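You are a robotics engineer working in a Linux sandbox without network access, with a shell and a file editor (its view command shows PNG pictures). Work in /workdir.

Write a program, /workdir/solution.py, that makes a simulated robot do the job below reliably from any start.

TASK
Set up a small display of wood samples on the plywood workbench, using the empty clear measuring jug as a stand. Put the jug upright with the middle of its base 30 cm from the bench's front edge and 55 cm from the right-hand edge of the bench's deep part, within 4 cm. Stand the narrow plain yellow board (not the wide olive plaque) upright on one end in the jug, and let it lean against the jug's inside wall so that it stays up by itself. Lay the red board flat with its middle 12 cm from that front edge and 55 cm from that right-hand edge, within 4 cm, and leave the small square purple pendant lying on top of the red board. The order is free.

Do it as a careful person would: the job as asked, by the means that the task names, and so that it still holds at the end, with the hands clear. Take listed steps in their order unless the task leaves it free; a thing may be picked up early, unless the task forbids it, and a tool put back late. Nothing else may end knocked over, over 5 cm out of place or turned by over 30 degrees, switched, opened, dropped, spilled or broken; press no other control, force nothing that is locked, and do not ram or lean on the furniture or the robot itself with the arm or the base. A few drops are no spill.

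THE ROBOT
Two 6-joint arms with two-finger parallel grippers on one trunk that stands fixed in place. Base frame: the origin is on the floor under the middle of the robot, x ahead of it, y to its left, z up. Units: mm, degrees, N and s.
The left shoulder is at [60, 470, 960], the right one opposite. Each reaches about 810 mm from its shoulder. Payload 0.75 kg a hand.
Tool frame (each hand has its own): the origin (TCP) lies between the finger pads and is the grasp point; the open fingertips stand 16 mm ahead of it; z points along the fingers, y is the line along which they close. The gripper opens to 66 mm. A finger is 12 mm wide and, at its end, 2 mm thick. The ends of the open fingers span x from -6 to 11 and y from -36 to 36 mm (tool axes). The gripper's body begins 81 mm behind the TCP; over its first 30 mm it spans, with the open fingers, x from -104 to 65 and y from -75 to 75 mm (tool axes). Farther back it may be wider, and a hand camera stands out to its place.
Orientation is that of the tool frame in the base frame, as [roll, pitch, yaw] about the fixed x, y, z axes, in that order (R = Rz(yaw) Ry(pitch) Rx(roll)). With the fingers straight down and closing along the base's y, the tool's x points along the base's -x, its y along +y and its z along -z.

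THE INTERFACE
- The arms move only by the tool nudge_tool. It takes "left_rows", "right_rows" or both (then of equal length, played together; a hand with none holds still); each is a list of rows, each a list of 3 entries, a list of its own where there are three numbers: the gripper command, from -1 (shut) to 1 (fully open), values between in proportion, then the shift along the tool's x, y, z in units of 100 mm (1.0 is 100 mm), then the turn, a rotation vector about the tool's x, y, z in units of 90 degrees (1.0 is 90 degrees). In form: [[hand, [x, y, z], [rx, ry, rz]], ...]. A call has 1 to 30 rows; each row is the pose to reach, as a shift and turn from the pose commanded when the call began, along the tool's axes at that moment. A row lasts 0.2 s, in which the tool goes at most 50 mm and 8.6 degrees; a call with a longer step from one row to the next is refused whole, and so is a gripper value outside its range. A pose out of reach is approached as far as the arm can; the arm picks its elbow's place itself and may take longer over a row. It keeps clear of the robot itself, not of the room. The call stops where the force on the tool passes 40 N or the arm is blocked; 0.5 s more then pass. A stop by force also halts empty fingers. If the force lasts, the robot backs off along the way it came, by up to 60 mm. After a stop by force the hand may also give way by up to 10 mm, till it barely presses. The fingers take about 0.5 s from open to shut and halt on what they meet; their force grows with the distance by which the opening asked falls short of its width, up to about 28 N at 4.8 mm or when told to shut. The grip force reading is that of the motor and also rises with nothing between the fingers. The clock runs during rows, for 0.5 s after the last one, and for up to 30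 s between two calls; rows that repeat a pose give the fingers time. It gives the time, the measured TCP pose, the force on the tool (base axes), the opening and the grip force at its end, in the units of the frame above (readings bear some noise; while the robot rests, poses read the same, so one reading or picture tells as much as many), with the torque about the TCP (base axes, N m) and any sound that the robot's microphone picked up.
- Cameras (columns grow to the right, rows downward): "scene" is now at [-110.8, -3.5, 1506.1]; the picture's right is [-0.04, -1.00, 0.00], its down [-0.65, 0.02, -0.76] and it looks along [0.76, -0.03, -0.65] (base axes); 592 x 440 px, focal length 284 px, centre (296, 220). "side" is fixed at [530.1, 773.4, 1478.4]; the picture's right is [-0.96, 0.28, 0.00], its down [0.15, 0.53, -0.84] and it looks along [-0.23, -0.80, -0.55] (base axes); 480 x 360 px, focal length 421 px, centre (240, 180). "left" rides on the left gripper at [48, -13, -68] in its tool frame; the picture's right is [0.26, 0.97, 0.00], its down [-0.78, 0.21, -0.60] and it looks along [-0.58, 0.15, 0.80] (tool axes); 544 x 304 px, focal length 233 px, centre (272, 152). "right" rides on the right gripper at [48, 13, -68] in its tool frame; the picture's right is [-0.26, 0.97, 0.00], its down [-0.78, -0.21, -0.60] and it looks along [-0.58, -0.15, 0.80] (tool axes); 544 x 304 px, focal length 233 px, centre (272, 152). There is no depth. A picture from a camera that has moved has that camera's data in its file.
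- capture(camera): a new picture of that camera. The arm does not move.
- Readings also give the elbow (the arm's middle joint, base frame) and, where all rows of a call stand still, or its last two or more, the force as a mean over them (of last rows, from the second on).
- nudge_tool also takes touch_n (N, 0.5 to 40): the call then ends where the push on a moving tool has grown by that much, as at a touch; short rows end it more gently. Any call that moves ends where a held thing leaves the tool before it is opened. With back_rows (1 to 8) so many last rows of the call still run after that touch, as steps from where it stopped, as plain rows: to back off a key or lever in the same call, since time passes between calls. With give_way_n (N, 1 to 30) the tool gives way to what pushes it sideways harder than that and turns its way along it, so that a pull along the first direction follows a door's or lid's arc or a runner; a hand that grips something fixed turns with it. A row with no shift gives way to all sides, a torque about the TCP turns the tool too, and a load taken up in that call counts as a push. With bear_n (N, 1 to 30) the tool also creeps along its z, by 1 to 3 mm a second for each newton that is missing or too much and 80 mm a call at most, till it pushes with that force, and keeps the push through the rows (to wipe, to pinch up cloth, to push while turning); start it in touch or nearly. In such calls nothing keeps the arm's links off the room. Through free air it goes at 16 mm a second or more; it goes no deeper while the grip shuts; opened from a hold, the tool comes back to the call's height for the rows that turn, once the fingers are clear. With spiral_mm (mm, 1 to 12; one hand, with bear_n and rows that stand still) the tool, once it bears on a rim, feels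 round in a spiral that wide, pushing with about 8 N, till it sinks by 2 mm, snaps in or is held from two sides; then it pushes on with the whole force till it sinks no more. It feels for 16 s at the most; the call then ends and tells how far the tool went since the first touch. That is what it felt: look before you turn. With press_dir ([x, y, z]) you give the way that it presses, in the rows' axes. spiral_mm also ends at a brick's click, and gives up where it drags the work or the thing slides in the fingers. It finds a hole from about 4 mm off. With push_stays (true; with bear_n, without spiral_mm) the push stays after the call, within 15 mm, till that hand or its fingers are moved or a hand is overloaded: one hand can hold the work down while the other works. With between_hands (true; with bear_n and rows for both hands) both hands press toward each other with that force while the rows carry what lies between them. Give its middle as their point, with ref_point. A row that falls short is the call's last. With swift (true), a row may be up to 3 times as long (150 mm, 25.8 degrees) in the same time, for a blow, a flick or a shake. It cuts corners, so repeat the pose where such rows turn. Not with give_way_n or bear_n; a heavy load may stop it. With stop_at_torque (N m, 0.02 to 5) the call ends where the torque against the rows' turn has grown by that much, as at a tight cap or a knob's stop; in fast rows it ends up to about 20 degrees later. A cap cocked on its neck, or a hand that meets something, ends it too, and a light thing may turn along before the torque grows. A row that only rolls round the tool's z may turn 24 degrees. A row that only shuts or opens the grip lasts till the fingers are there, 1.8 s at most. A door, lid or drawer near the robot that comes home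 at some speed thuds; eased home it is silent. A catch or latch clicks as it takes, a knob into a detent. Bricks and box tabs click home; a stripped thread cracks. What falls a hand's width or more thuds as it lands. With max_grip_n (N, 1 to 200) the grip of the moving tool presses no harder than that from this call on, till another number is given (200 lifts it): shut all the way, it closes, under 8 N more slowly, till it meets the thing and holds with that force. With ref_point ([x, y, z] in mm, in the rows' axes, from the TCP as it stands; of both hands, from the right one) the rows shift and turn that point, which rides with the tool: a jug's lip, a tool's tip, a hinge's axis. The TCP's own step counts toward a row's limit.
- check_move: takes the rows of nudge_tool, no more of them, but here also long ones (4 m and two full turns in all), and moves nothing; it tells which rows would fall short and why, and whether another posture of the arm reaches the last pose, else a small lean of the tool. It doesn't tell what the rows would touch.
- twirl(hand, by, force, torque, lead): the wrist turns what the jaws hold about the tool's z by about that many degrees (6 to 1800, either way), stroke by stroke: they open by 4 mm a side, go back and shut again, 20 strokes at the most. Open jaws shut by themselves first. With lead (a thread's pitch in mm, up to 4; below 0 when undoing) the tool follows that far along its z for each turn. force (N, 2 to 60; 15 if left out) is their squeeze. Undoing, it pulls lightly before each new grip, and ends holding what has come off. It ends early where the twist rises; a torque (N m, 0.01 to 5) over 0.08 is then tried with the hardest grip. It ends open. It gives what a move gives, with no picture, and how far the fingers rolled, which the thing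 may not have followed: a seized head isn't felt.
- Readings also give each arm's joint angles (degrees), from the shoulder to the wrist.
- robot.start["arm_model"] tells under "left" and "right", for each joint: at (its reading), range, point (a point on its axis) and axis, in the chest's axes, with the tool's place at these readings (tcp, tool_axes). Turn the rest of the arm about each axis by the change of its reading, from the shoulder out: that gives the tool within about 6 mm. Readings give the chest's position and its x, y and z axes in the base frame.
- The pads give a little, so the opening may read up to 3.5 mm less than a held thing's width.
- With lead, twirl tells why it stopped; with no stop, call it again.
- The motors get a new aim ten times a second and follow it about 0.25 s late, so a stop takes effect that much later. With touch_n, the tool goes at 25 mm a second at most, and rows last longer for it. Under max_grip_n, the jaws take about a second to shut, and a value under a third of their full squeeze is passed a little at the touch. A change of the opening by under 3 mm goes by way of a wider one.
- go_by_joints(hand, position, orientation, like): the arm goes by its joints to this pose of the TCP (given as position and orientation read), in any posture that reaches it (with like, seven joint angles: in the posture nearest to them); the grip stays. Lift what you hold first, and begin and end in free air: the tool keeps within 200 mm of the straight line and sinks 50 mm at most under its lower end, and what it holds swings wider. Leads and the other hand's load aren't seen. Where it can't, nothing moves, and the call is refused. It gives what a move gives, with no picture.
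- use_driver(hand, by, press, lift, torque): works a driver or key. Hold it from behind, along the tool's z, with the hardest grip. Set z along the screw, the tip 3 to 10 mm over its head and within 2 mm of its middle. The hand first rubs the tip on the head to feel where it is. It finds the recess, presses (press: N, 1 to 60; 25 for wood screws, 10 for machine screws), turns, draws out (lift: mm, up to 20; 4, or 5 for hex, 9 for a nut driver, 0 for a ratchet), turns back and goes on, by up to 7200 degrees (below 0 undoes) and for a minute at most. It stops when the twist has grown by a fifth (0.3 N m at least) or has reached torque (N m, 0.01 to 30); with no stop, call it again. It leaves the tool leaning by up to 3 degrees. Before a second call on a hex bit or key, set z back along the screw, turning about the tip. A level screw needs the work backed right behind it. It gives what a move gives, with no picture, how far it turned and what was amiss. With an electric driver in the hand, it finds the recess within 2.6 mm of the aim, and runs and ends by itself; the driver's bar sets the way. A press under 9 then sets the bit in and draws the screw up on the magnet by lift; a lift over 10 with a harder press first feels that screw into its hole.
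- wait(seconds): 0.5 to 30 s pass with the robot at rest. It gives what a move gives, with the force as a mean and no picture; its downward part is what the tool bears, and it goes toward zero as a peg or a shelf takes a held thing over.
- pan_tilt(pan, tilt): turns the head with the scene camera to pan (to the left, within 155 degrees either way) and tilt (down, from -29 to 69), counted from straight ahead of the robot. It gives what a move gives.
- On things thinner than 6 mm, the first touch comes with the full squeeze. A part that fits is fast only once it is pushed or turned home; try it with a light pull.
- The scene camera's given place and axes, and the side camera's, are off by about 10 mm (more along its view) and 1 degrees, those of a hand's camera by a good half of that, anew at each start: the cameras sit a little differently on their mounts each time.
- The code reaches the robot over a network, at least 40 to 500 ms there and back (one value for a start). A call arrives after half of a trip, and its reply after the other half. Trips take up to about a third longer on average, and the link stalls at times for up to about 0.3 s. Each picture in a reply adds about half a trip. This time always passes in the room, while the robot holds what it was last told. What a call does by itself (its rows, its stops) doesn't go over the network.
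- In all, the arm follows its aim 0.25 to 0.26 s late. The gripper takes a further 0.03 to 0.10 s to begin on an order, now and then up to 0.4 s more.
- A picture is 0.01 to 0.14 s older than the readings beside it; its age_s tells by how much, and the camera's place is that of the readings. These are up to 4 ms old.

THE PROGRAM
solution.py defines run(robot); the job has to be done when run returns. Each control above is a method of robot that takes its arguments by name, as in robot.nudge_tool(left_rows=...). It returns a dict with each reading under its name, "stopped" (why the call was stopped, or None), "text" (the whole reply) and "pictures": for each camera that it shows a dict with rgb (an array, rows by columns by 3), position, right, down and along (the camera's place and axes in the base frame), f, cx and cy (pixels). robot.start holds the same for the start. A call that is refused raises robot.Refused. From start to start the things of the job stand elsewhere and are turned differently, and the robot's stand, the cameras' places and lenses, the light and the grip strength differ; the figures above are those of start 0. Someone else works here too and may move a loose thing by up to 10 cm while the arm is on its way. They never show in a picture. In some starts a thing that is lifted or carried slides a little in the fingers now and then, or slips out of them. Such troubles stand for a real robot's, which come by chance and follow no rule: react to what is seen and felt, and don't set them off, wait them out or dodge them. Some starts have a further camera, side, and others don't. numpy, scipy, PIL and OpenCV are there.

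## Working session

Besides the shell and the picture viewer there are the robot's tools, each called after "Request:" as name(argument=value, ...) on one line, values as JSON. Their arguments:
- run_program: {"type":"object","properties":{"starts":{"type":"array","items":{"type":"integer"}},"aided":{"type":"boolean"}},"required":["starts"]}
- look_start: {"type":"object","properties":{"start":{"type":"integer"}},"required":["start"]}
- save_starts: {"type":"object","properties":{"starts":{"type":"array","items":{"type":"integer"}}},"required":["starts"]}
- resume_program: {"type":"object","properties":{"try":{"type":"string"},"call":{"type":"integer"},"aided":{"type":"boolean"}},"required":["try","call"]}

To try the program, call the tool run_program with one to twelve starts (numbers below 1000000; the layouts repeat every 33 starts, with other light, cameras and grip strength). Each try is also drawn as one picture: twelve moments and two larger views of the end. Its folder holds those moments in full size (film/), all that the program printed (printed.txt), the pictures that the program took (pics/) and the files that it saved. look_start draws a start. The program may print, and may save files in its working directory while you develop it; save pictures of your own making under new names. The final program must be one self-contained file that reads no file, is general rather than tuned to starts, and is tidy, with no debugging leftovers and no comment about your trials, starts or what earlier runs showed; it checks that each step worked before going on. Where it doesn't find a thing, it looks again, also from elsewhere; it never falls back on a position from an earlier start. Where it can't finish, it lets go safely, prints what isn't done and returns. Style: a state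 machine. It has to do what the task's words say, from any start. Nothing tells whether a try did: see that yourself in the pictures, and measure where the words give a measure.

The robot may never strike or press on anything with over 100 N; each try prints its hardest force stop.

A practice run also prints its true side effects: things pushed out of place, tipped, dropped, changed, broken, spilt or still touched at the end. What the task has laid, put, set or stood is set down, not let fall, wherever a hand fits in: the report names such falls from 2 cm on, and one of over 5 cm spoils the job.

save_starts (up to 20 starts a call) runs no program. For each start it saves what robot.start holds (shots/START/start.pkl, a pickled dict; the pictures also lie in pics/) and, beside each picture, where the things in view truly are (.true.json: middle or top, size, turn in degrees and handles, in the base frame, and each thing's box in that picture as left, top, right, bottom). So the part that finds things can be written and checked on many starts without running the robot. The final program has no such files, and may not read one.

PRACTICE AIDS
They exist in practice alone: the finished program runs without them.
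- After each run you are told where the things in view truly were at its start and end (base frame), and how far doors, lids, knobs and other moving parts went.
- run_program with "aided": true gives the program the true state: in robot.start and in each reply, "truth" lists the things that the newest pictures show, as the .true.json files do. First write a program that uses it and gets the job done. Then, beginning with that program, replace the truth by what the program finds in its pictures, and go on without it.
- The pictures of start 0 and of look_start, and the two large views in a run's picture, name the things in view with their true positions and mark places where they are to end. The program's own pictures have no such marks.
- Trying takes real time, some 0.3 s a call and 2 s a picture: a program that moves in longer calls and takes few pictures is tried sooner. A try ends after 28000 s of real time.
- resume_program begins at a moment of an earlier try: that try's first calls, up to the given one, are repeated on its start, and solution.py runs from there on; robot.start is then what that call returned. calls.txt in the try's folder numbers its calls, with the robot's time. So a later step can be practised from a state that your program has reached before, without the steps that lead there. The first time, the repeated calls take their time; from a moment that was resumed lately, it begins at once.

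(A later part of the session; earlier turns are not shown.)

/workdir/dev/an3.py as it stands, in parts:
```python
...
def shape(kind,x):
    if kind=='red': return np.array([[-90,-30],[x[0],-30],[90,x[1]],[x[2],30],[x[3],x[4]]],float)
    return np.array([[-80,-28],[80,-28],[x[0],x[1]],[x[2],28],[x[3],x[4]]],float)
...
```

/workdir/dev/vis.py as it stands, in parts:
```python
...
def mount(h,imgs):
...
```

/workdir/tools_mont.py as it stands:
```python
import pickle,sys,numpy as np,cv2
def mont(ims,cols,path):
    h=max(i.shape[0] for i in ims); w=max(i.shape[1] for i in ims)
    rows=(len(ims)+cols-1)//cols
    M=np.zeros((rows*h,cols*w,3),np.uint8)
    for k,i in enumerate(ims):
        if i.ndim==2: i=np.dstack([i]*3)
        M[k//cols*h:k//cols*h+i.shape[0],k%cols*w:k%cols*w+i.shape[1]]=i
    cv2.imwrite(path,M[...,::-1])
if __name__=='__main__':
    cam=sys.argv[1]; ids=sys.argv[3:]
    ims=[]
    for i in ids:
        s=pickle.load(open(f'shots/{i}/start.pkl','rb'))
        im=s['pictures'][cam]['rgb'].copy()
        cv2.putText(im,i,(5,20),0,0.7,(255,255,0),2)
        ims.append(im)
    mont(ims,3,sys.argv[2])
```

```bash
mkdir -p /workdir/src; cd /workdir; cat > src/10_geometry.py <<'E'

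# ---------------------------------------------------------------- geometry

UP = np.array([0.0, 0.0, 1.0])
FINGERS_DOWN = np.diag([-1.0, 1.0, -1.0])


def rot_x(degrees):
    c, s = math.cos(math.radians(degrees)), math.sin(math.radians(degrees))
    return np.array([[1, 0, 0], [0, c, -s], [0, s, c]])


def rot_y(degrees):
    c, s = math.cos(math.radians(degrees)), math.sin(math.radians(degrees))
    return np.array([[c, 0, s], [0, 1, 0], [-s, 0, c]])


def rot_z(degrees):
    c, s = math.cos(math.radians(degrees)), math.sin(math.radians(degrees))
    return np.array([[c, -s, 0], [s, c, 0], [0, 0, 1]])


def from_rotvec(degrees):
    return cv2.Rodrigues(np.radians(np.asarray(degrees, float)))[0]


def to_rotvec(matrix):
    return Rotation.from_matrix(matrix).as_rotvec(degrees=True)


def unit(v):
    return v / np.maximum(np.linalg.norm(v, axis=-1, keepdims=True), 1e-9)


def heading(v):
    return math.degrees(math.atan2(v[1], v[0]))


def wrap(degrees, period=360.0):
    return (degrees + period / 2) % period - period / 2


def blur(image, sigma):
    return cv2.GaussianBlur(image, (0, 0), sigma)


def sample(image, pixels):
    """Bilinear values of a one-channel image at (column, row) places."""
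    return map_coordinates(image, [pixels[..., 1], pixels[..., 0]], order=1, mode="nearest")


class Pose:
    """A rigid placement: axes R and origin p."""

    def __init__(self, R=np.eye(3), p=(0, 0, 0)):
        self.R, self.p = np.array(R, float), np.array(p, float)

    def __matmul__(self, other):
        return Pose(self.R @ other.R, self.p + self.R @ other.p)

    def __call__(self, points):
        return np.asarray(points) @ self.R.T + self.p

    def inv(self):
        return Pose(self.R.T, -self.R.T @ self.p)

    def shifted(self, by):
        return Pose(self.R, self.p + by)

    def raised(self, by):
        return Pose(self.R, self.p + UP * by)

    def nudged(self, change):
        """Shifted and turned along its own axes by (x, y, z, rx, ry, rz)."""
        return self @ Pose(from_rotvec(change[3:]), change[:3])

    def toward(self, other, share):
        return Pose(self.R @ from_rotvec(share * to_rotvec(self.R.T @ other.R)),
                    self.p + share * (other.p - self.p))

    def gap(self, other):
        """Distance and angle to another pose."""
        cosine = (np.trace(self.R.T @ other.R) - 1) / 2
        return np.linalg.norm(self.p - other.p), math.degrees(math.acos(min(1.0, max(-1.0, cosine))))


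class Camera:
    """A pinhole camera; the pose's axes are the picture's right, its down and the line of sight."""

    def __init__(self, pose, f, centre):
        self.pose, self.f, self.centre = pose, f, centre

    def depth(self, points):
        return (points - self.pose.p) @ self.pose.R[:, 2]

    def project(self, points):
        local = (points - self.pose.p) @ self.pose.R
        return self.centre + self.f * local[..., :2] / np.maximum(local[..., 2:], 1.0)

    def rays(self, pixels):
        slope = (pixels - self.centre) / self.f
        return np.concatenate([slope, np.ones_like(slope[..., :1])], -1) @ self.pose.R.T

    def on_level(self, pixels, z):
        """Where the pixels' rays meet the level plane at height z."""
        rays = self.rays(pixels)
        return self.pose.p + rays * (z - self.pose.p[2]) / np.minimum(rays[..., 2:], -1e-3)
E
cat > src/20_kinematics.py <<'E'

# ---------------------------------------------------------------- arm kinematics

JOINTS = [0, 1, 3, 4, 5, 6]             # the six that move, of the seven that are read


class Linkage:
    """One arm's links, with the errors of its readings as calibrated."""

    ERROR_SPREAD = np.array([1.0, 1.0, 1.0, 2.5, 2.5, 2.5,      # joint offsets, degrees
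                             2.0, 2.0, 2.0,                     # shoulder place, mm
                             0.3, 0.3, 0.3])                    # sag at shoulder, elbow, wrist, degrees
    SAG = np.array([0.0, 0.0, 0.0])

    def __init__(self, model, chest):
        point = np.array(model["point"], float)
        self.shoulder = point[1] + chest
        self.sign = float(np.sign(model["axis"][0][2]))
        self.limits = np.array(model["range"], float)[JOINTS]
        self.upper = np.linalg.norm(point[3] - point[1])
        self.fore = np.linalg.norm(point[5] - point[3])
        self.hand = np.linalg.norm(np.array(model["tcp"]) - point[5])
        elbow = rot_z(-self.sign * model["at"][0]) @ (point[3] - point[1])
        self.crook = math.degrees(math.atan2(elbow[0], elbow[2])) - model["at"][1]
        self.errors = np.zeros(len(self.ERROR_SPREAD))

    def chain(self, q):
        """Elbow, wrist and tool pose that joint readings q stand for."""
        waist = rot_z(self.sign * q[0])
        elbow = self.shoulder + self.upper * (waist @ rot_y(q[1] + self.crook))[:, 2]
        forearm = waist @ rot_y(q[1] + q[2])
        wrist = elbow + self.fore * forearm[:, 2]
        R = forearm @ rot_z(self.sign * q[3]) @ rot_y(q[4]) @ rot_z(self.sign * q[5])
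        return elbow, wrist, Pose(R, wrist + self.hand * R[:, 2])

    def read_pose(self, q):
        return self.chain(q)[2]

    def loads(self, q):
        """Gravity's torque on shoulder, elbow and wrist, as shares of that with the arm held level."""
        upper, fore = math.radians(q[1] + self.crook), math.radians(q[1] + q[2])
        roll, bend = math.radians(q[3]), math.radians(q[4])
        hand = math.sin(fore) * math.cos(bend) + math.cos(fore) * math.cos(roll) * math.sin(bend)
        wrist = math.sin(fore) * math.cos(roll) * math.cos(bend) + math.cos(fore) * math.sin(bend)
        elbow = 0.84 * math.sin(fore) + 0.16 * hand
        return np.array([0.6 * math.sin(upper) + 0.4 * elbow, elbow, wrist])

    def bias(self, q):
        bias = self.errors[:6].copy()
        bias[[1, 2, 4]] += (self.SAG + self.errors[9:12]) * self.loads(q)
        return bias

    def true_pose(self, q):
        return self.read_pose(q + self.bias(q)).shifted(self.errors[6:9])

    def readings_for(self, pose, near=None):
        """Joint readings at which the tool truly has this pose, or None."""
        pose = pose.shifted(-self.errors[6:9])
        q = self.solve(pose, near)
        return None if q is None else q - self.bias(q - self.bias(q))

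    def solve(self, pose, near=None):
        """Elbow-up joint angles for a pose; the wrist is bent down, or as in the posture near."""
        wrist = pose.p - self.hand * pose.R[:, 2] - self.shoulder
        out, span = math.hypot(wrist[0], wrist[1]), np.linalg.norm(wrist)
        if not 100 < span < self.upper + self.fore - 0.5:
            return None
        bend = math.acos((span ** 2 - self.upper ** 2 - self.fore ** 2) / (2 * self.upper * self.fore))
        lift = math.acos((span ** 2 + self.upper ** 2 - self.fore ** 2) / (2 * self.upper * span))
        waist = heading(wrist)
        shoulder = math.degrees(math.atan2(out, wrist[2]) - lift) - self.crook
        elbow = math.degrees(bend) + self.crook
        W = (rot_z(waist) @ rot_y(shoulder + elbow)).T @ pose.R
        roll, pitch, spin = heading(W[:, 2]), math.degrees(math.acos(np.clip(W[2, 2], -1, 1))), heading([-W[2, 0], W[2, 1]])
        options = [np.array([self.sign * waist, shoulder, elbow, self.sign * wrap(roll + turn), way * pitch,
                             self.sign * wrap(spin + turn)]) for turn, way in ((0, 1), (180, -1))]
        return options[0] if near is None else min(options, key=lambda q: np.abs(q - near).sum())

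    def margin(self, q):
        """Degrees to the nearest joint limit, the stretched elbow counted as one."""
        if q is None:
            return -1.0
        return min((q - self.limits[:, 0]).min(), (self.limits[:, 1] - q).min(), q[2] - self.crook - 8)
E
cat > src/30_cameras.py <<'E'

# ---------------------------------------------------------------- cameras and pictures

# Outline of a finger as its hand's camera sees it (tool axes, fingers 66 mm apart): a point of the back's edge,
# the tip's outer corner and two inner ones, a point of the pad's edge.
FINGER_OUTLINE = np.array([[15.6, 47.55, -15], [9.1, 34.92, 16], [9.1, 32.68, 16], [-0.5, 32.68, 16], [-11.5, 35.66, -15]])
FULL_OPENING = 66.0


def stated_pose(picture):
    axes = np.array([picture["right"], picture["down"], picture["along"]], float).T
    return Pose(Rotation.from_matrix(axes).as_matrix(), picture["position"])


def find_edges(image, pixels, normals, reach):
    """Along each normal, the place of the image's steepest rise within reach, and that rise per pixel."""
    steps = np.arange(-reach - 1, reach + 1.01, 0.5)
    profile = sample(image, pixels[:, None] + steps[None, :, None] * normals[:, None])
    rise = profile[:, 2:] - profile[:, :-2]
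    rows, peak = np.arange(len(pixels)), rise[:, 1:-1].argmax(1) + 1
    before, top, after = rise[rows, peak - 1], rise[rows, peak], rise[rows, peak + 1]
    fine = np.clip(0.5 * (before - after) / np.minimum(before - 2 * top + after, -1e-9), -1, 1)
    return pixels + normals * (steps[peak + 1] + 0.5 * fine)[:, None], top


class Eye:
    """One camera of the robot, with the error of its mount as calibrated."""

    def __init__(self, picture, links=None, tool=None):
        self.f, self.centre = picture["f"], np.array([picture["cx"], picture["cy"]]) - 0.5
        self.links = links
        self.mount = tool.inv() @ stated_pose(picture) if links else None
        self.errors = np.zeros(6)
        self.spread = np.array([4, 4, 6, 0.5, 0.5, 0.5] if links else [8, 8, 14, 0.8, 0.8, 0.8], float)
        self.finger_edges = None

    def in_tool(self):
        return Camera(self.mount.nudged(self.errors), self.f, self.centre)

    def finger_points(self):
        """Pixels along the outline of the open fingertips, and its outward normals."""
        camera, pixels, normals = self.in_tool(), [], []
        for side in (1, -1):
            corner = camera.project(FINGER_OUTLINE * [1, side, 1])
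            for a, b, shares in ((0, 1, np.linspace(0.05, 0.95, 14)), (2, 3, np.linspace(0.15, 0.85, 6)),
                                 (3, 4, np.linspace(0.05, 0.95, 14))):
                along = corner[b] - corner[a]
                normal = unit(np.array([along[1], -along[0]]))
                normal *= np.sign(normal @ (corner[a] - corner[[0, 1, 3, 4]].mean(0)))
                pixels.append(corner[a] + shares[:, None] * along)
                normals.append(np.tile(normal, (len(shares), 1)))
        return np.vstack(pixels), np.vstack(normals)

    def finger_misfit(self):
        found, normals, good = self.finger_edges
        return ((self.finger_points()[0] - found) * normals).sum(1)[good]

    def fit_mount(self, images):
        """Find the mount's error from the dark, open fingers in pictures of the bright bench."""
        red = blur(np.median([image[..., 0] for image in images], axis=0).astype(np.float32), 0.7)
        coarse = blur(np.minimum(red, 110), 2)
        shifts = np.mgrid[-44:45:2, -44:45:2].reshape(2, -1).T[:, None]
        tries = []
        for ahead in range(-15, 16, 5):
            self.errors = np.array([0, 0, ahead, 0, 0, 0.0])
            pixels, normals = self.finger_points()
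            contrast = (sample(coarse, pixels + 4 * normals + shifts) - sample(coarse, pixels - 4 * normals + shifts)).mean(1)
            tries.append((contrast.max(), pixels + shifts[contrast.argmax()], normals))
        _, pixels, normals = max(tries, key=lambda entry: entry[0])
        self.finger_edges = pixels, normals, np.ones(len(pixels), bool)

        def misfit(errors):
            self.errors = errors
            return np.r_[self.finger_misfit(), 0.5 * errors / self.spread]

        for reach in (8, 4, 3, None):
            self.errors = least_squares(misfit, self.errors, loss="cauchy", f_scale=(reach or 3) / 6).x
            if reach:
                pixels, normals = self.finger_points()
                found, rise = find_edges(red, pixels, normals, reach)
                self.finger_edges = found, normals, rise > 6
        return (np.abs(self.finger_misfit()) < 0.8).sum() > 0.6 * len(pixels)


class View:
    """A picture, with what is needed to tell where it was taken from."""

    def __init__(self, picture, eye, q=None, opening=FULL_OPENING):
        self.rgb = np.asarray(picture["rgb"])[..., :3]
        self.eye, self.q, self.opening = eye, q, opening
        self.stated = stated_pose(picture)
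        self.size = np.array(self.rgb.shape[1::-1])
        self.smooth = blur(self.rgb.astype(np.float32), 0.7) + 2
        if eye.links:
            self.q = q + self.finer_joints(self.stated @ eye.mount.inv())
        self.cache = {}

    def finer_joints(self, tool):
        """The joint readings are rounded; the camera's stated place tells them more finely."""
        q = self.eye.links.solve(tool, self.q)
        return q - self.q if q is not None and np.abs(q - self.q).max() < 0.5 else 0.0

    def camera(self):
        eye = self.eye
        pose = eye.links.true_pose(self.q) @ eye.mount if eye.links else self.stated
        return Camera(pose.nudged(eye.errors), eye.f, eye.centre)

    def within(self, pixels, border=3):
        return ((pixels >= border) & (pixels < self.size - 1 - border)).all(-1)
E
cat > src/40_calibration.py <<'E'

# ---------------------------------------------------------------- calibration on the bench's grain

class Calibration:
    """Finds the errors of joints and camera mounts at which all pictures agree about the bench top's grain."""

    CELL = 1.5                          # mm a pixel in the plan views

    def __init__(self, views, bench):
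        self.views, self.bench = views, bench
        self.eyes = list({id(view.eye): view.eye for view in views}.values())
        self.arms = [eye.links for eye in self.eyes if eye.links]
        self.grid = bench.grid(self.CELL, inset=15, depth=640, length=1100)
        self.grain = [self.bare_wood(view) for view in views]

    @staticmethod
    def bare_wood(view):
        """The picture's log brightness and the mask of plain, not overexposed bench top."""
        r, g, b = np.moveaxis(blur(view.smooth, 1.0), -1, 0)
        warm, pale, lit = np.log(r / g), np.log(g / b), (r > 70) & (g < 250)
        wood = lit & (r > 100) & (r > b)
        lit &= (np.abs(warm - np.median(warm[wood])) < 0.13) & (np.abs(pale - np.median(pale[wood])) < 0.2)
        lit = cv2.morphologyEx(lit.astype(np.uint8), cv2.MORPH_CLOSE, np.ones((7, 7)))
        return np.log(view.rgb.mean(2, dtype=np.float32) + 3), cv2.erode(lit, np.ones((7, 7)), borderValue=0)

    def plan_view(self, index, sigma):
        """The grain seen from above at one scale, its mask, and the mm that a pixel covers."""
        camera, (grey, mask) = self.views[index].camera(), self.grain[index]
        pixels = camera.project(self.grid).astype(np.float32)
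        coarseness = ((self.grid - camera.pose.p) ** 2).sum(-1) / (camera.pose.p[2] - self.bench.z) / camera.f
        grey = cv2.remap(grey, pixels, None, cv2.INTER_LINEAR)
        mask = cv2.remap(mask, pixels, None, cv2.INTER_NEAREST) * (coarseness < 3.2 * sigma) * (camera.depth(self.grid) > 20)
        mask = mask.astype(np.float32)
        fine, wide = (blur(grey * mask, s) / (blur(mask, s) + 1e-4) for s in (sigma, 3.5 * sigma))
        return (fine - wide) * mask, mask, coarseness

    def match(self, sigma, half, reach, with_head):
        """Patches found in two pictures: both pictures' numbers and pixels, and each match's weight matrix."""
        used = [i for i, view in enumerate(self.views) if with_head or view.eye.links]
        plans = {i: self.plan_view(i, sigma) for i in used}
        cover = {i: cv2.blur(plans[i][1], (2 * half + 1,) * 2) for i in used}
        cameras = {i: self.views[i].camera() for i in used}
        padded = {i: np.pad(plans[i][0], reach) for i in used}
        origin, axes = self.grid[0, 0], np.array([self.grid[1, 0], self.grid[0, 1]]) - self.grid[0, 0]
        matches = []
        for row in range(half, self.grid.shape[0] - half, int(1.3 * half)):
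            for column in range(half, self.grid.shape[1] - half, int(1.3 * half)):
                whole = [i for i in used if cover[i][row, column] > 0.92]
                if not whole:
                    continue
                first = min(whole, key=lambda i: plans[i][2][row, column])
                patch = plans[first][0][row - half:row + half + 1, column - half:column + half + 1]
                for other in used:
                    if other == first or cover[other][row, column] < 0.75:
                        continue
                    area = padded[other][row - half:row + half + 2 * reach + 1, column - half:column + half + 2 * reach + 1]
                    found = self.peak(cv2.matchTemplate(area, patch, cv2.TM_CCOEFF_NORMED))
                    if found:
                        there = origin + (np.array([row, column]) + found[0] - reach) @ axes
                        matches.append((first, other, cameras[first].project(self.grid[row, column]),
                                        cameras[other].project(there), found[1] @ axes[:, :2] / self.CELL ** 2))
        return [np.array(column) for column in zip(*matches)]

    @staticmethod
    def peak(scores):
        """A clear peak's place and how sharply it is fixed along its two main directions."""
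        i, j = np.unravel_index(scores.argmax(), scores.shape)
        top = scores[i, j]
        if top < 0.6 or not (0 < i < len(scores) - 1 and 0 < j < len(scores) - 1):
            return None
        near = scores[i - 1:i + 2, j - 1:j + 2]
        slope = np.array([near[2, 1] - near[0, 1], near[1, 2] - near[1, 0]]) / 2
        mixed = (near[0, 2] + near[2, 0] - near[0, 0] - near[2, 2]) / 4
        curve = np.array([[2 * top - near[0, 1] - near[2, 1], mixed], [mixed, 2 * top - near[1, 0] - near[1, 2]]])
        values, vectors = np.linalg.eigh(curve)
        if values[0] < 1e-3:
            return None
        sharpness = np.minimum(np.sqrt(4 * values / (1.05 - top)), 3.0)
        return np.array([i, j]) + np.clip(np.linalg.solve(curve, slope), -1, 1), sharpness[:, None] * vectors.T

    def disagreement(self, matches):
        first, other, first_pixels, other_pixels, weight = matches
        gap = np.zeros((len(first), 2))
        for index, view in enumerate(self.views):
            camera = view.camera()
            gap[first == index] += camera.on_level(first_pixels[first == index], self.bench.z)[:, :2]
            gap[other == index] -= camera.on_level(other_pixels[other == index], self.bench.z)[:, :2]
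        return np.einsum("nij,nj->ni", weight, gap)

    def adjust(self, matches, tolerances):
        """Reweighted Gauss-Newton steps on all errors, one for each tolerance."""
        parts = self.arms + self.eyes
        spread = np.concatenate([arm.ERROR_SPREAD for arm in self.arms] + [eye.spread for eye in self.eyes] + [[20.0]])
        stated_z = self.bench.stated_z

        def misfit(x):
            ends = np.cumsum([len(part.errors) for part in parts])
            for part, errors in zip(parts, np.split(x, ends)):
                part.errors = errors
            self.bench.z = stated_z + x[-1]
            fingers = [np.clip(eye.finger_misfit(), -3, 3) / 0.5 for eye in self.eyes if eye.links]
            return np.concatenate([self.disagreement(matches).ravel()] + fingers + [x / spread])

        x = np.concatenate([part.errors for part in parts] + [[self.bench.z - stated_z]])
        count = 2 * len(matches[0])
        for tolerance in tolerances:
            now = misfit(x)
            jacobian = np.array([(misfit(x + 0.01 * step) - now) / 0.01 for step in np.eye(len(x))]).T
            weight = np.ones(len(now))
            weight[:count] = np.repeat(0.3 / (1 + (now[:count].reshape(-1, 2) ** 2).sum(1) / tolerance ** 2), 2)
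            x = x - np.linalg.solve(jacobian.T @ (jacobian * weight[:, None]), jacobian.T @ (now * weight))
        misfit(x)

    def run(self):
        """Calibrate; tell whether each hand's pictures now agree with the others."""
        for sigma, half, reach, with_head, tolerances in ((1.6, 20, 32, False, (12, 8, 5, 3, 2, 2)),
                                                          (2.4, 26, 26, True, (8, 4, 2, 2)),
                                                          (1.0, 16, 6, False, (3, 2, 1.5))):
            matches = self.match(sigma, half, reach, with_head)
            if not matches:
                return False
            if sigma == 2.4:
                heads = [np.array([not self.views[i].eye.links for i in side]) for side in matches[:2]]
                head_matches = [column[heads[0] | heads[1]] for column in matches]
            elif sigma == 1.0:
                matches = [np.concatenate(pair) for pair in zip(matches, head_matches)]
            self.adjust(matches, tolerances)
        good = np.linalg.norm(self.disagreement(matches), axis=1) < 1.5
        counts = [(good & ((matches[0] == i) | (matches[1] == i))).sum() for i in range(len(self.views))]
        self.counts, self.good, self.matches = counts, good, matches
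        return all(sum(n >= 15 for n, view in zip(counts, self.views) if view.eye is eye) >= 4
                   for eye in self.eyes if eye.links)
E
cat > src/00_head.py <<'E'
"""Set up a display of wood samples on the workbench."""

import math

import cv2
import numpy as np
from scipy.ndimage import map_coordinates
from scipy.optimize import least_squares
from scipy.spatial.transform import Rotation

E
cat > dev/load.py <<'E'
import glob,pickle,json,sys,time
sys.path.insert(0,'/workdir')
from tools_mont import mont
for f in sorted(glob.glob('/workdir/src/[0-9]*.py')): exec(compile(open(f).read(),f,'exec'))
np.set_printoptions(precision=2,suppress=True,linewidth=200)
def true_of(st):
    T={}
    for f in glob.glob(f'/workdir/shots/{st}/pics/*.true.json'):
        for t in json.load(open(f))['things']: T[t['name'].split()[0]]=t
    return T
def start_of(st): return pickle.load(open(f'/workdir/shots/{st}/start.pkl','rb'))
def read_tool(r,h): return Pose(Rotation.from_euler('xyz',r[h+'_orientation'],degrees=True).as_matrix(),r[h+'_position'])
E
cat > dev/an6.py <<'E'
exec(open('dev/load.py').read())
class B0:
    def __init__(s,T): w=T['workbench']; s.o=np.array([w['top'][0]-360,w['top'][1]-647.5]); s.z=s.stated_z=900.
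    def grid(s,c,inset,depth,length):
        X,Y=np.meshgrid(np.arange(inset,depth,c),np.arange(inset,length,c),indexing='ij'); return np.dstack([X+s.o[0],Y+s.o[1],X*0+s.z])
for st in (0,1,11):
    S=start_of(st); T=true_of(st); L=pickle.load(open(f'runs/003_start{st}/log.pkl','rb'))
    eyes={'scene':Eye(S['pictures']['scene'])}; views=[]
    for h in ('left','right'):
        lk=Linkage(S['arm_model'][h],np.array([0,0,960.])); eyes[h]=Eye(S['pictures'][h],lk,read_tool(S,h))
        if st==0: print(lk.upper,lk.fore,lk.hand,lk.crook,lk.shoulder,eyes[h].mount.p,np.array(S['chest position']))
    last=None
    for tag,r in L:
        if isinstance(tag,str) and tag.startswith('cap'):
            c=tag.split()[1]; views.append(View(r['pictures'][c],eyes[c],None if c=='scene' else np.array(last[c+'_joint angles'])[JOINTS]))
        elif 'left_position' in r: last=r
    t=time.time()
    for h in ('left','right'): print(eyes[h].fit_mount([v.rgb for v in views if v.eye is eyes[h]]),eyes[h].errors)
    b=B0(T); C=Calibration(views,b); print(st,C.run(),time.time()-t,np.array(C.counts),C.good.mean(),b.z,np.median(abs(C.disagreement(C.matches)),axis=0))
    for h in ('left','right'): print('  ',h,eyes[h].links.errors,eyes[h].errors)
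    print('   scene',eyes['scene'].errors)
    pickle.dump((views,b.z),open(f'dev/views{st}.pkl','wb'))
E
time python3 dev/an6.py
```

```text
305.834873747256 300.0174828239181 199.8105352577786 11.2297117789562 [ 60. 470. 960.] [ 47.45 -12.41 -67.76] [  0.1   0.1 960.1]
305.894916597187 300.036947724776 199.80650640056743 11.225853779779808 [  60. -470.  960.] [ 49.    12.43 -68.34] [  0.1   0.1 960.1]
True [ 6.95  0.33  8.94 -0.05 -2.05  0.81]
True [-4.52 -0.31 -3.32  0.08  0.02 -0.16]
0 True 22.159656047821045 [125  84  67  34  70 104  16  54 119  66  69  75  27  99  91 102  37  57 109  64 227 127 102 141  87 168  83  75 134 102 151] 0.835081585081585 897.5738214026726 [0.34 0.55]
   left [-0.68  0.26 -0.11  1.15  1.13  0.71  2.25  1.28 -1.   -0.08 -0.35  0.12] [ 5.35 -0.14  9.02 -0.39 -1.07  0.81]
   right [ 0.44  0.68 -0.42 -0.93 -0.56 -1.63  2.25 -0.22  0.93 -0.06  0.22  0.52] [-4.81 -0.12 -3.52  0.18  0.15 -0.19]
   scene [-0.89  4.72 -0.86 -0.92  0.55  0.29]
True [-7.03 -5.64 -8.37 -0.22 -0.54 -0.82]
True [ 0.27 -3.13  1.11 -0.04 -0.23 -0.04]
1 True 21.11642599105835 [ 55  66  56 191 121  97  13 142 157 114  91 117  41  12  29  33  28  56  30  30  56  99  62  14  21  72  79  19 102 105 168] 0.6194882961350027 901.0374303915203 [0.58 0.7 ]
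   left [ 0.24 -0.68  0.18  1.02 -0.36  2.96  2.1   0.43 -0.73  0.32 -0.24  0.28] [-7.11 -6.24 -8.32 -0.63 -0.53 -0.88]
   right [-0.11 -0.53  0.56  1.2   0.47 -2.53  4.22 -1.62  0.93  0.23 -0.13 -0.3 ] [-0.11 -3.2   1.18 -0.09 -0.01 -0.01]
   scene [-5.73  1.45  7.73  0.48 -0.58 -0.59]
True [-0.62  0.63 -1.61 -0.64  0.01  0.68]
True [-3.18 -0.19  4.72 -0.43 -0.1   0.4 ]
11 True 20.08607053756714 [ 31 129  44  97  62 208  73  87 106  71  38  23  59  73  25  39  29  18  40  38  48  15  42  43  71  31  26  33  92  84 117] 0.5604265402843602 898.6712308006495 [0.69 0.84]
   left [ 0.23  0.03 -0.74  0.01 -1.22  0.82 -0.41 -2.04 -3.25 -0.17 -0.14  0.81] [ 0.21  0.45 -1.72 -0.78 -0.47  0.65]
   right [ 1.19  0.    0.08 -4.04 -2.15  1.19 -1.75  2.19  3.36  0.35  0.52  0.56] [-3.84  0.18  4.63 -0.19  0.28  0.42]
   scene [-2.16  1.65  2.02  0.49  0.07 -0.52]
real	1m6.857s
user	0m59.587s
sys	0m11.731s
```

```bash
cd /workdir; cat > dev/an7.py <<'E'
exec(open('dev/load.py').read())
exec(open('dev/an6.py').read().split('for st in')[0].split('\n',1)[1])
for st in (1,11):
    views,z=pickle.load(open(f'dev/views{st}.pkl','rb')); b=B0(true_of(st)); b.z=z
    C=Calibration(views,b)
    m=C.match(1.0,16,6,False); d=C.disagreement(m); print(st,len(d),np.median(abs(d),0))
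    C.adjust(m,(2,2,1.5,1.5,1.5)); d=C.disagreement(m); print(np.median(abs(d),0),b.z)
    for a in C.arms: print(a.errors)
    # per-view free corrections
    cams=[v.camera() for v in views[:-3]]; n=len(cams)
    def res(x):
        gap=np.zeros((len(m[0]),2))
        for i,c in enumerate(cams):
            e=x[6*i:6*i+6]; cc=Camera(Pose(from_rotvec(e[3:])@c.pose.R,c.pose.p+e[:3]),c.f,c.centre)
            gap[m[0]==i]+=cc.on_level(m[2][m[0]==i],b.z)[:,:2]; gap[m[1]==i]-=cc.on_level(m[3][m[1]==i],b.z)[:,:2]
        return np.r_[np.einsum('nij,nj->ni',m[4],gap).ravel(),x/np.tile([2,2,2,.3,.3,.3],n)]
    s=least_squares(res,np.zeros(6*n),loss='soft_l1',max_nfev=8); print(np.median(abs(s.fun[:-6*n].reshape(-1,2)),0))
    for i in range(0,n,2): print(views[i].q.round(),s.x[6*i:6*i+6], views[i].eye.links.loads(views[i].q))
E
time python3 dev/an7.py
```

```text
1 1475 [0.63 0.79]
[0.58 0.84] 900.9066021656563
[-0.17 -0.65  0.43  1.28  0.47 -2.49  0.   -1.67  0.53  0.25  0.07 -0.25]
[ 0.47 -0.78  0.36  1.03 -0.46  3.08 -0.    1.67 -0.54  0.29 -0.21  0.19]
[0.2 0.2]
[ 36.  -6.  95. -12.  68.  49.] [ 0.05 -0.04  0.   -0.2  -0.15 -0.13] [0.42 0.9  0.39]
[ 48.  13.  59.  -0. 109. -27.] [ 0.05  0.13 -0.1   0.08  0.    0.1 ] [ 0.57  0.8  -0.01]
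[54. 17. 67. -0. 98. 50.] [ 0.03  0.01 -0.04 -0.12 -0.01  0.06] [ 0.61  0.83 -0.02]
[ 46.  20.  57.  -0. 104. -73.] [-0.05  0.14 -0.11  0.13  0.2   0.16] [ 0.64  0.81 -0.02]
[ 47.  18.  57.   0. 107. -44.] [-0.07 -0.13  0.11 -0.12 -0.06 -0.17] [ 0.61  0.81 -0.04]
[ 45.  20.  51.   0. 110. -69.] [ 0.03  0.01 -0.06 -0.13 -0.08  0.03] [ 0.63  0.79 -0.02]
[ 56.  24.  50.   0. 107.  99.] [ 0.06 -0.01 -0.   -0.01 -0.19 -0.15] [ 0.67  0.8  -0.02]
[61. 29. 48.  5. 84.  4.] [ 0.   -0.1  -0.05 -0.22  0.05 -0.16] [0.74 0.87 0.31]
[70. 25. 61. -9. 75. 16.] [-0.   -0.01  0.01 -0.02  0.   -0.04] [0.71 0.89 0.33]
[60. 25. 57.  7. 76. 10.] [ 0.02  0.03  0.04 -0.03 -0.08  0.02] [0.71 0.89 0.36]
[66. 36. 32. -0. 97. 29.] [ 0.06 -0.04 -0.03 -0.19  0.07  0.26] [0.77 0.82 0.27]
[65. 24. 53.  0. 85. 17.] [ 0.01  0.01  0.05 -0.07 -0.03  0.02] [0.69 0.87 0.3 ]
[64.  6. 87. -0. 57. -1.] [ 0.02 -0.02  0.04 -0.09 -0.14 -0.07] [0.54 0.92 0.5 ]
[62. 22. 68.  3. 68.  3.] [ 0.02  0.03  0.05 -0.02 -0.1  -0.03] [0.69 0.9  0.38]
11 1372 [0.78 0.91]
[0.77 0.87] 898.3843584202525
[ 1.11  0.11  0.15 -3.98 -2.11  1.12 -0.78  2.51  3.65  0.36  0.42  0.46]
[ 0.23  0.16 -0.82  0.04 -1.14  0.86  0.78 -2.51 -3.63 -0.21 -0.17  0.77]
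[0.14 0.11]
[  24.   21.   59.    0.  101. -117.] [-0.44  0.32 -0.21  0.31 -0.36  0.26] [ 0.65  0.82 -0.02]
[ 55.  16.  57.   0. 107.  -4.] [-1.72  1.03 -1.46  0.11 -0.61  0.22] [ 0.6   0.8  -0.01]
[62. 11. 70. -2. 94. 69.] [-1.14  0.71 -2.49 -0.17 -0.6  -0.01] [0.56 0.84 0.1 ]
[33.  3. 80. -1. 93. 35.] [ 0.2   0.58 -1.05 -0.19 -0.51  0.03] [0.48 0.85 0.07]
[ 52.  26.  52.   0. 104. -89.] [ 1.67 -1.48 -0.42  0.14 -0.28  0.04] [ 0.69  0.82 -0.02]
[  24.   21.   53.   -0.  107. -103.] [ 1.56 -2.29 -0.39  0.29 -0.42  0.12] [ 0.64  0.8  -0.01]
[ 52.  21.  56.   0. 106. -37.] [-1.96  0.38 -0.72  0.32 -0.53 -0.18] [ 0.64  0.81 -0.04]
[ 57.  28.  53.   8.  86. -35.] [ 0.3   0.03 -0.04  0.18 -0.31 -0.01] [0.72 0.87 0.23]
[ 56.  27.  54.   9.  85. -40.] [ 0.17 -0.33 -0.08  0.16 -0.31 -0.03] [0.72 0.87 0.24]
[ 56.  13.  70.   8.  79. -31.] [ 0.33  0.03  0.36  0.15 -0.31 -0.06] [0.6  0.88 0.3 ]
[65. 29. 49.  0. 89. 22.] [ 0.8  -0.29  0.56  0.2  -0.04 -0.08] [0.73 0.86 0.23]
[ 61.  17.  62.   2.  84. -15.] [ 0.45  0.12  0.16  0.1  -0.28 -0.08] [0.63 0.87 0.29]
[58. 18. 72. 10. 72. -6.] [ 0.7   0.43 -0.24  0.06 -0.36 -0.22] [0.65 0.89 0.31]
[ 55.  19.  65.   9.  78. -54.] [ 0.35  0.53  0.33  0.05 -0.33 -0.  ] [0.65 0.89 0.31]
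real	0m30.889s
user	0m30.589s
sys	0m4.180s
```

```bash
cd /workdir; cat > dev/an8.py <<'E'
exec(open('dev/load.py').read())
for st in (0,1,11):
    S=start_of(st); L=pickle.load(open(f'runs/003_start{st}/log.pkl','rb'))
    for h in ('left','right'):
        lk=Linkage(S['arm_model'][h],np.array([0,0,960.]))
        m=read_tool(S,h).inv()@stated_pose(S['pictures'][h]); A=[];B=[];Cc=[]
        for k,(tag,r) in enumerate(L):
            if tag=='cap '+h+' ':
                last=L[k-1][1]; c=stated_pose(r['pictures'][h]); a=read_tool(last,h).inv()@c; A.append(np.r_[a.p,to_rotvec(m.R.T@a.R)])
                f=lk.read_pose(np.array(last[h+'_joint angles'])[JOINTS]); a=f.inv()@c; B.append(np.r_[a.p,to_rotvec(m.R.T@a.R)]); Cc.append(read_tool(last,h).p-f.p)
        print(st,h,'start',m.p,'\n   vs pose',np.mean(A,0),np.std(A,0),'\n   vs joints',np.mean(B,0),np.std(B,0),'pose-fk',np.mean(Cc,0),np.std(Cc,0))
E
time python3 dev/an8.py
```

```text
0 left start [ 47.45 -12.41 -67.76] 
   vs pose [ 47.89 -12.69 -67.64   0.04  -0.07   0.02] [0.43 0.22 0.34 0.09 0.07 0.06] 
   vs joints [ 47.82 -12.73 -67.79  -0.02  -0.04  -0.03] [0.42 0.26 0.51 0.09 0.08 0.07] pose-fk [-0.07 -0.07  0.21] [0.2  0.28 0.33]
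0 right start [ 49.    12.43 -68.34] 
   vs pose [ 48.07  12.97 -68.24  -0.05   0.05  -0.03] [0.83 0.7  0.17 0.05 0.05 0.1 ] 
   vs joints [ 48.01  12.92 -68.2   -0.08   0.02   0.02] [0.91 0.76 0.27 0.05 0.09 0.12] pose-fk [-0.07 -0.05 -0.02] [0.22 0.21 0.17]
1 left start [ 47.97 -12.5  -67.47] 
   vs pose [ 47.91 -13.03 -67.73   0.05  -0.04   0.07] [0.73 0.3  0.58 0.11 0.14 0.11] 
   vs joints [ 47.88 -13.07 -67.67   0.03  -0.02  -0.01] [0.75 0.29 0.69 0.08 0.14 0.11] pose-fk [ 0.08 -0.08 -0.02] [0.31 0.19 0.41]
1 right start [ 46.62  11.74 -68.28] 
   vs pose [ 47.51  12.04 -68.13  -0.1   -0.1    0.03] [1.24 0.55 0.46 0.09 0.1  0.17] 
   vs joints [ 47.58  11.99 -68.17  -0.14  -0.11   0.08] [1.26 0.55 0.48 0.08 0.12 0.16] pose-fk [ 0.07 -0.02  0.08] [0.18 0.25 0.3 ]
11 left start [ 47.19 -12.3  -67.49] 
   vs pose [ 47.95 -12.12 -67.6   -0.06  -0.01  -0.05] [0.8  0.35 0.4  0.08 0.16 0.12] 
   vs joints [ 47.94 -12.14 -67.59  -0.09   0.01  -0.1 ] [0.79 0.38 0.62 0.1  0.18 0.12] pose-fk [ 0.01 -0.02  0.04] [0.22 0.21 0.32]
11 right start [ 49.28  13.02 -68.34] 
   vs pose [ 47.79  13.46 -68.3   -0.02   0.02  -0.  ] [1.36 0.69 0.37 0.06 0.1  0.13] 
   vs joints [ 47.75  13.46 -68.41  -0.05   0.01   0.05] [1.44 0.82 0.35 0.05 0.11 0.13] pose-fk [-0.04  0.12  0.13] [0.25 0.24 0.24]
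real	0m0.730s
user	0m0.759s
sys	0m0.140s
```

```bash
cd /workdir; python3 - <<'E'
import re
p='src/30_cameras.py'; s=open(p).read()
a=s.index('class View:')
s=s[:a]+'''class View:
    """A picture, with what is needed to tell where it was taken from."""

    def __init__(self, picture, eye, q=None, opening=FULL_OPENING):
        self.rgb = np.asarray(picture["rgb"])[..., :3]
        self.eye, self.q, self.opening = eye, q, opening
        self.stated = stated_pose(picture)
        self.size = np.array(self.rgb.shape[1::-1])
        self.smooth = blur(self.rgb.astype(np.float32), 0.7) + 2
        self.errors = np.zeros(6 if eye.links else 0)           # of this one reading of the joints
        self.spread = np.full(len(self.errors), 0.08)
        self.cache = {}

    def camera(self):
        eye = self.eye
        pose = eye.links.true_pose(self.q + self.errors) @ eye.mount if eye.links else self.stated
        return Camera(pose.nudged(eye.errors), eye.f, eye.centre)

    def within(self, pixels, border=3):
        return ((pixels >= border) & (pixels < self.size - 1 - border)).all(-1)
'''
open(p,'w').write(s)
p='src/20_kinematics.py'; s=open(p).read()
s=s.replace('''    ERROR_SPREAD = np.array([1.0, 1.0, 1.0, 2.5, 2.5, 2.5,      # joint offsets, degrees
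                             2.0, 2.0, 2.0,                     # shoulder place, mm
                             0.3, 0.3, 0.3])                    # sag at shoulder, elbow, wrist, degrees
''','''    spread = np.array([0.8, 0.8, 0.8, 2.5, 2.5, 2.5,            # joint offsets, degrees
                       1.0, 1.0, 1.0,                           # shoulder place, mm
                       0.3, 0.3, 0.3])                          # sag at shoulder, elbow, wrist, degrees
''').replace('self.ERROR_SPREAD','self.spread')
open(p,'w').write(s)
p='src/40_calibration.py'; s=open(p).read()
a=s.index('    def disagreement'); b=s.index('    def run(')
s=s[:a]+'''    def disagreement(self, matches):
        """Each match's weighted gap on the bench, and its slopes by each camera's shift and turn and by the height."""
        gap, by_height = np.zeros((2, len(matches[0]), 3))
        by_pose = np.zeros((len(gap), 3, len(self.views), 6))
        for index, view in enumerate(self.views):
            camera = view.camera()
            for numbers, pixels, sign in ((matches[0], matches[2], 1), (matches[1], matches[3], -1)):
                mine = numbers == index
                ray = camera.on_level(pixels[mine], self.bench.z) - camera.pose.p
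                slant = ray / ray[:, 2:]
                by_shift = np.eye(3) - slant[:, :, None] * UP
                by_turn = np.radians(np.cross(ray[:, None], by_shift))
                gap[mine] += sign * (camera.pose.p + ray)
                by_height[mine] += sign * slant
                by_pose[mine, :, index] = sign * np.concatenate([by_shift, by_turn], -1)
        weight = matches[4]
        return (np.einsum("nij,nj->ni", weight, gap[:, :2]),
                (weight @ by_pose[:, :2].reshape(len(gap), 2, -1)).reshape(2 * len(gap), -1),
                np.einsum("nij,nj->ni", weight, by_height[:, :2]).ravel())

    def adjust(self, matches, tolerances):
        """Reweighted Gauss-Newton steps on all errors, one for each tolerance."""
        parts = self.arms + self.eyes + self.views
        spread = np.concatenate([part.spread for part in parts] + [[self.HEIGHT_SPREAD]])
        ends = np.cumsum([len(part.errors) for part in parts])

        def assume(x):
            for part, errors in zip(parts, np.split(x, ends)):
                part.errors = errors
            self.bench.z = BENCH_HEIGHT + x[-1]
            return ([view.camera().pose for view in self.views],
                    np.concatenate([np.clip(eye.finger_misfit(), -2, 2) / 0.7 for eye in self.eyes if eye.links]))

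        def small_move(before, after):
            turn = after.R @ before.R.T
            return np.r_[after.p - before.p, np.degrees([turn[2, 1], turn[0, 2], turn[1, 0]])]

        x = np.concatenate([part.errors for part in parts] + [[self.bench.z - BENCH_HEIGHT]])
        poses, fingers = assume(x)
        trials = [assume(x + 0.01 * step) for step in np.eye(len(x))]
        pose_slope = np.array([np.concatenate(list(map(small_move, poses, trial[0]))) for trial in trials]).T / 0.01
        finger_slope = np.array([trial[1] - fingers for trial in trials]).T / 0.01
        for tolerance in tolerances:
            fingers = assume(x)[1]
            gap, by_pose, by_height = self.disagreement(matches)
            slope = by_pose @ pose_slope
            slope[:, -1] = by_height
            weighted = slope.T * np.repeat(1 / (1 + (gap ** 2).sum(1) / tolerance ** 2), 2)
            x = x - np.linalg.solve(weighted @ slope + finger_slope.T @ finger_slope + np.diag(spread ** -2.0),
                                    weighted @ gap.ravel() + finger_slope.T @ fingers + x / spread ** 2)
        assume(x)

    def run(self):
        """Calibrate, coarsely first; tell whether each hand's pictures now agree with the others."""
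        rough = self.match(1.6, 20, 32, with_head=False)
        if not rough:
            return False
        self.adjust(rough, (20, 14, 10, 7, 5, 4, 3, 2, 2, 2))
        coarse = self.match(2.4, 26, 26, with_head=True)
        if not coarse:
            return False
        self.adjust(coarse, (12, 8, 5, 3, 2, 2))
        in_head = np.array([not view.eye.links for view in self.views])
        of_head = in_head[coarse[0]] | in_head[coarse[1]]
        fine = self.match(1.0, 16, 6, with_head=False)
        if not fine:
            return False
        matches = [np.concatenate([a, b[of_head]]) for a, b in zip(fine, coarse)]
        self.adjust(matches, (3, 2, 1, 1, 1))
        good = np.linalg.norm(self.disagreement(matches)[0], axis=1) < 1.0
        counts = [(good & ((matches[0] == i) | (matches[1] == i))).sum() for i in range(len(self.views))]
        self.counts, self.good, self.matches = counts, good, matches
        return all(sum(n >= 15 for n, view in zip(counts, self.views) if view.eye is eye) >= 4
                   for eye in self.eyes if eye.links)
'''
s=s.replace('''    CELL = 1.5                          # mm a pixel in the plan views
''','''    CELL = 1.5                          # mm a pixel in the plan views
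    HEIGHT_SPREAD = 10.0
''')
open(p,'w').write(s)
open('src/00_head.py','a').write('BENCH_HEIGHT = 900.0\n')
E
sed -i 's/C.disagreement(C.matches))/C.disagreement(C.matches)[0])/' dev/an6.py; echo "    print('   slack',np.array([v.errors for v in views if v.eye.links]).std(0))" >> dev/an6.py; time python3 dev/an6.py
```

```text
305.834873747256 300.0174828239181 199.8105352577786 11.2297117789562 [ 60. 470. 960.] [ 47.45 -12.41 -67.76] [  0.1   0.1 960.1]
305.894916597187 300.036947724776 199.80650640056743 11.225853779779808 [  60. -470.  960.] [ 49.    12.43 -68.34] [  0.1   0.1 960.1]
True [ 6.95  0.33  8.94 -0.05 -2.05  0.81]
True [-4.52 -0.31 -3.32  0.08  0.02 -0.16]
0 True 22.53931427001953 [172  88  88  39  73 128  25  68 148  90  68 103  49  97 100  99  38  88 123  70 222 120 126 157  87 175  87 100 119  86 137] 0.9378698224852071 896.1609457846919 [0.14 0.14]
   left [-0.84  0.36 -0.21  1.15  0.72  0.07  0.73  0.31 -0.29 -0.04  0.   -0.04] [ 5.28  0.21  9.03 -0.23 -1.02  0.56]
   right [ 0.27  0.56 -0.07 -1.03 -0.52 -1.65  0.29  0.57  0.24  0.07  0.05  0.19] [-4.85 -0.6  -3.31 -0.13  0.21 -0.11]
   scene [-0.77  5.21  0.98 -0.95  0.7   0.39]
   slack [0.05 0.03 0.03 0.03 0.03 0.05]
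True [-7.03 -5.64 -8.37 -0.22 -0.54 -0.82]
True [ 0.27 -3.13  1.11 -0.04 -0.23 -0.04]
1 True 24.504369258880615 [ 70  72 156 221 142 162 201 160 264 144 140 145 146  54 144  53  42  76  56  45 103 120  97  75  41  96 115  28 106 109 185] 0.9601722282023681 901.0694623714045 [0.13 0.14]
   left [ 0.11 -0.46  0.01  1.01 -0.48  2.89 -0.29 -0.06  0.04  0.21  0.02  0.01] [-6.62 -6.06 -8.51 -0.53 -0.79 -0.86]
   right [-0.41 -0.37  0.31  1.11  0.45 -2.76  0.31 -0.5   0.08  0.22 -0.01 -0.24] [ 0.27 -3.33  1.15 -0.18 -0.21  0.01]
   scene [-5.09  2.39  9.94  0.47 -0.54 -0.55]
   slack [0.06 0.05 0.04 0.06 0.05 0.07]
True [-0.62  0.63 -1.61 -0.64  0.01  0.68]
True [-3.18 -0.19  4.72 -0.43 -0.1   0.4 ]
11 True 18.963443279266357 [123 160 161 145 104 312  85 114 225 103  84  86 274  94  53  57  59  39  47  53 104  37  55  61  96  39  43  46  97  92 136] 0.9487485101311085 897.7913548624239 [0.15 0.15]
   left [ 0.26 -0.39 -0.22 -0.05 -1.61  0.83 -0.47 -0.56 -0.56  0.35  0.01  0.27] [-0.18  0.49 -1.69 -0.74 -0.24  0.67]
   right [ 1.5   0.35  0.05 -4.15 -2.17  1.16 -1.85  1.8   0.45  0.02  0.04 -0.08] [-3.47 -0.26  4.69 -0.51  0.08  0.44]
   scene [-2.3   2.24  1.36  0.56 -0.08 -0.62]
   slack [0.06 0.06 0.04 0.04 0.05 0.09]
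real	1m7.706s
user	1m1.310s
sys	0m9.548s
```

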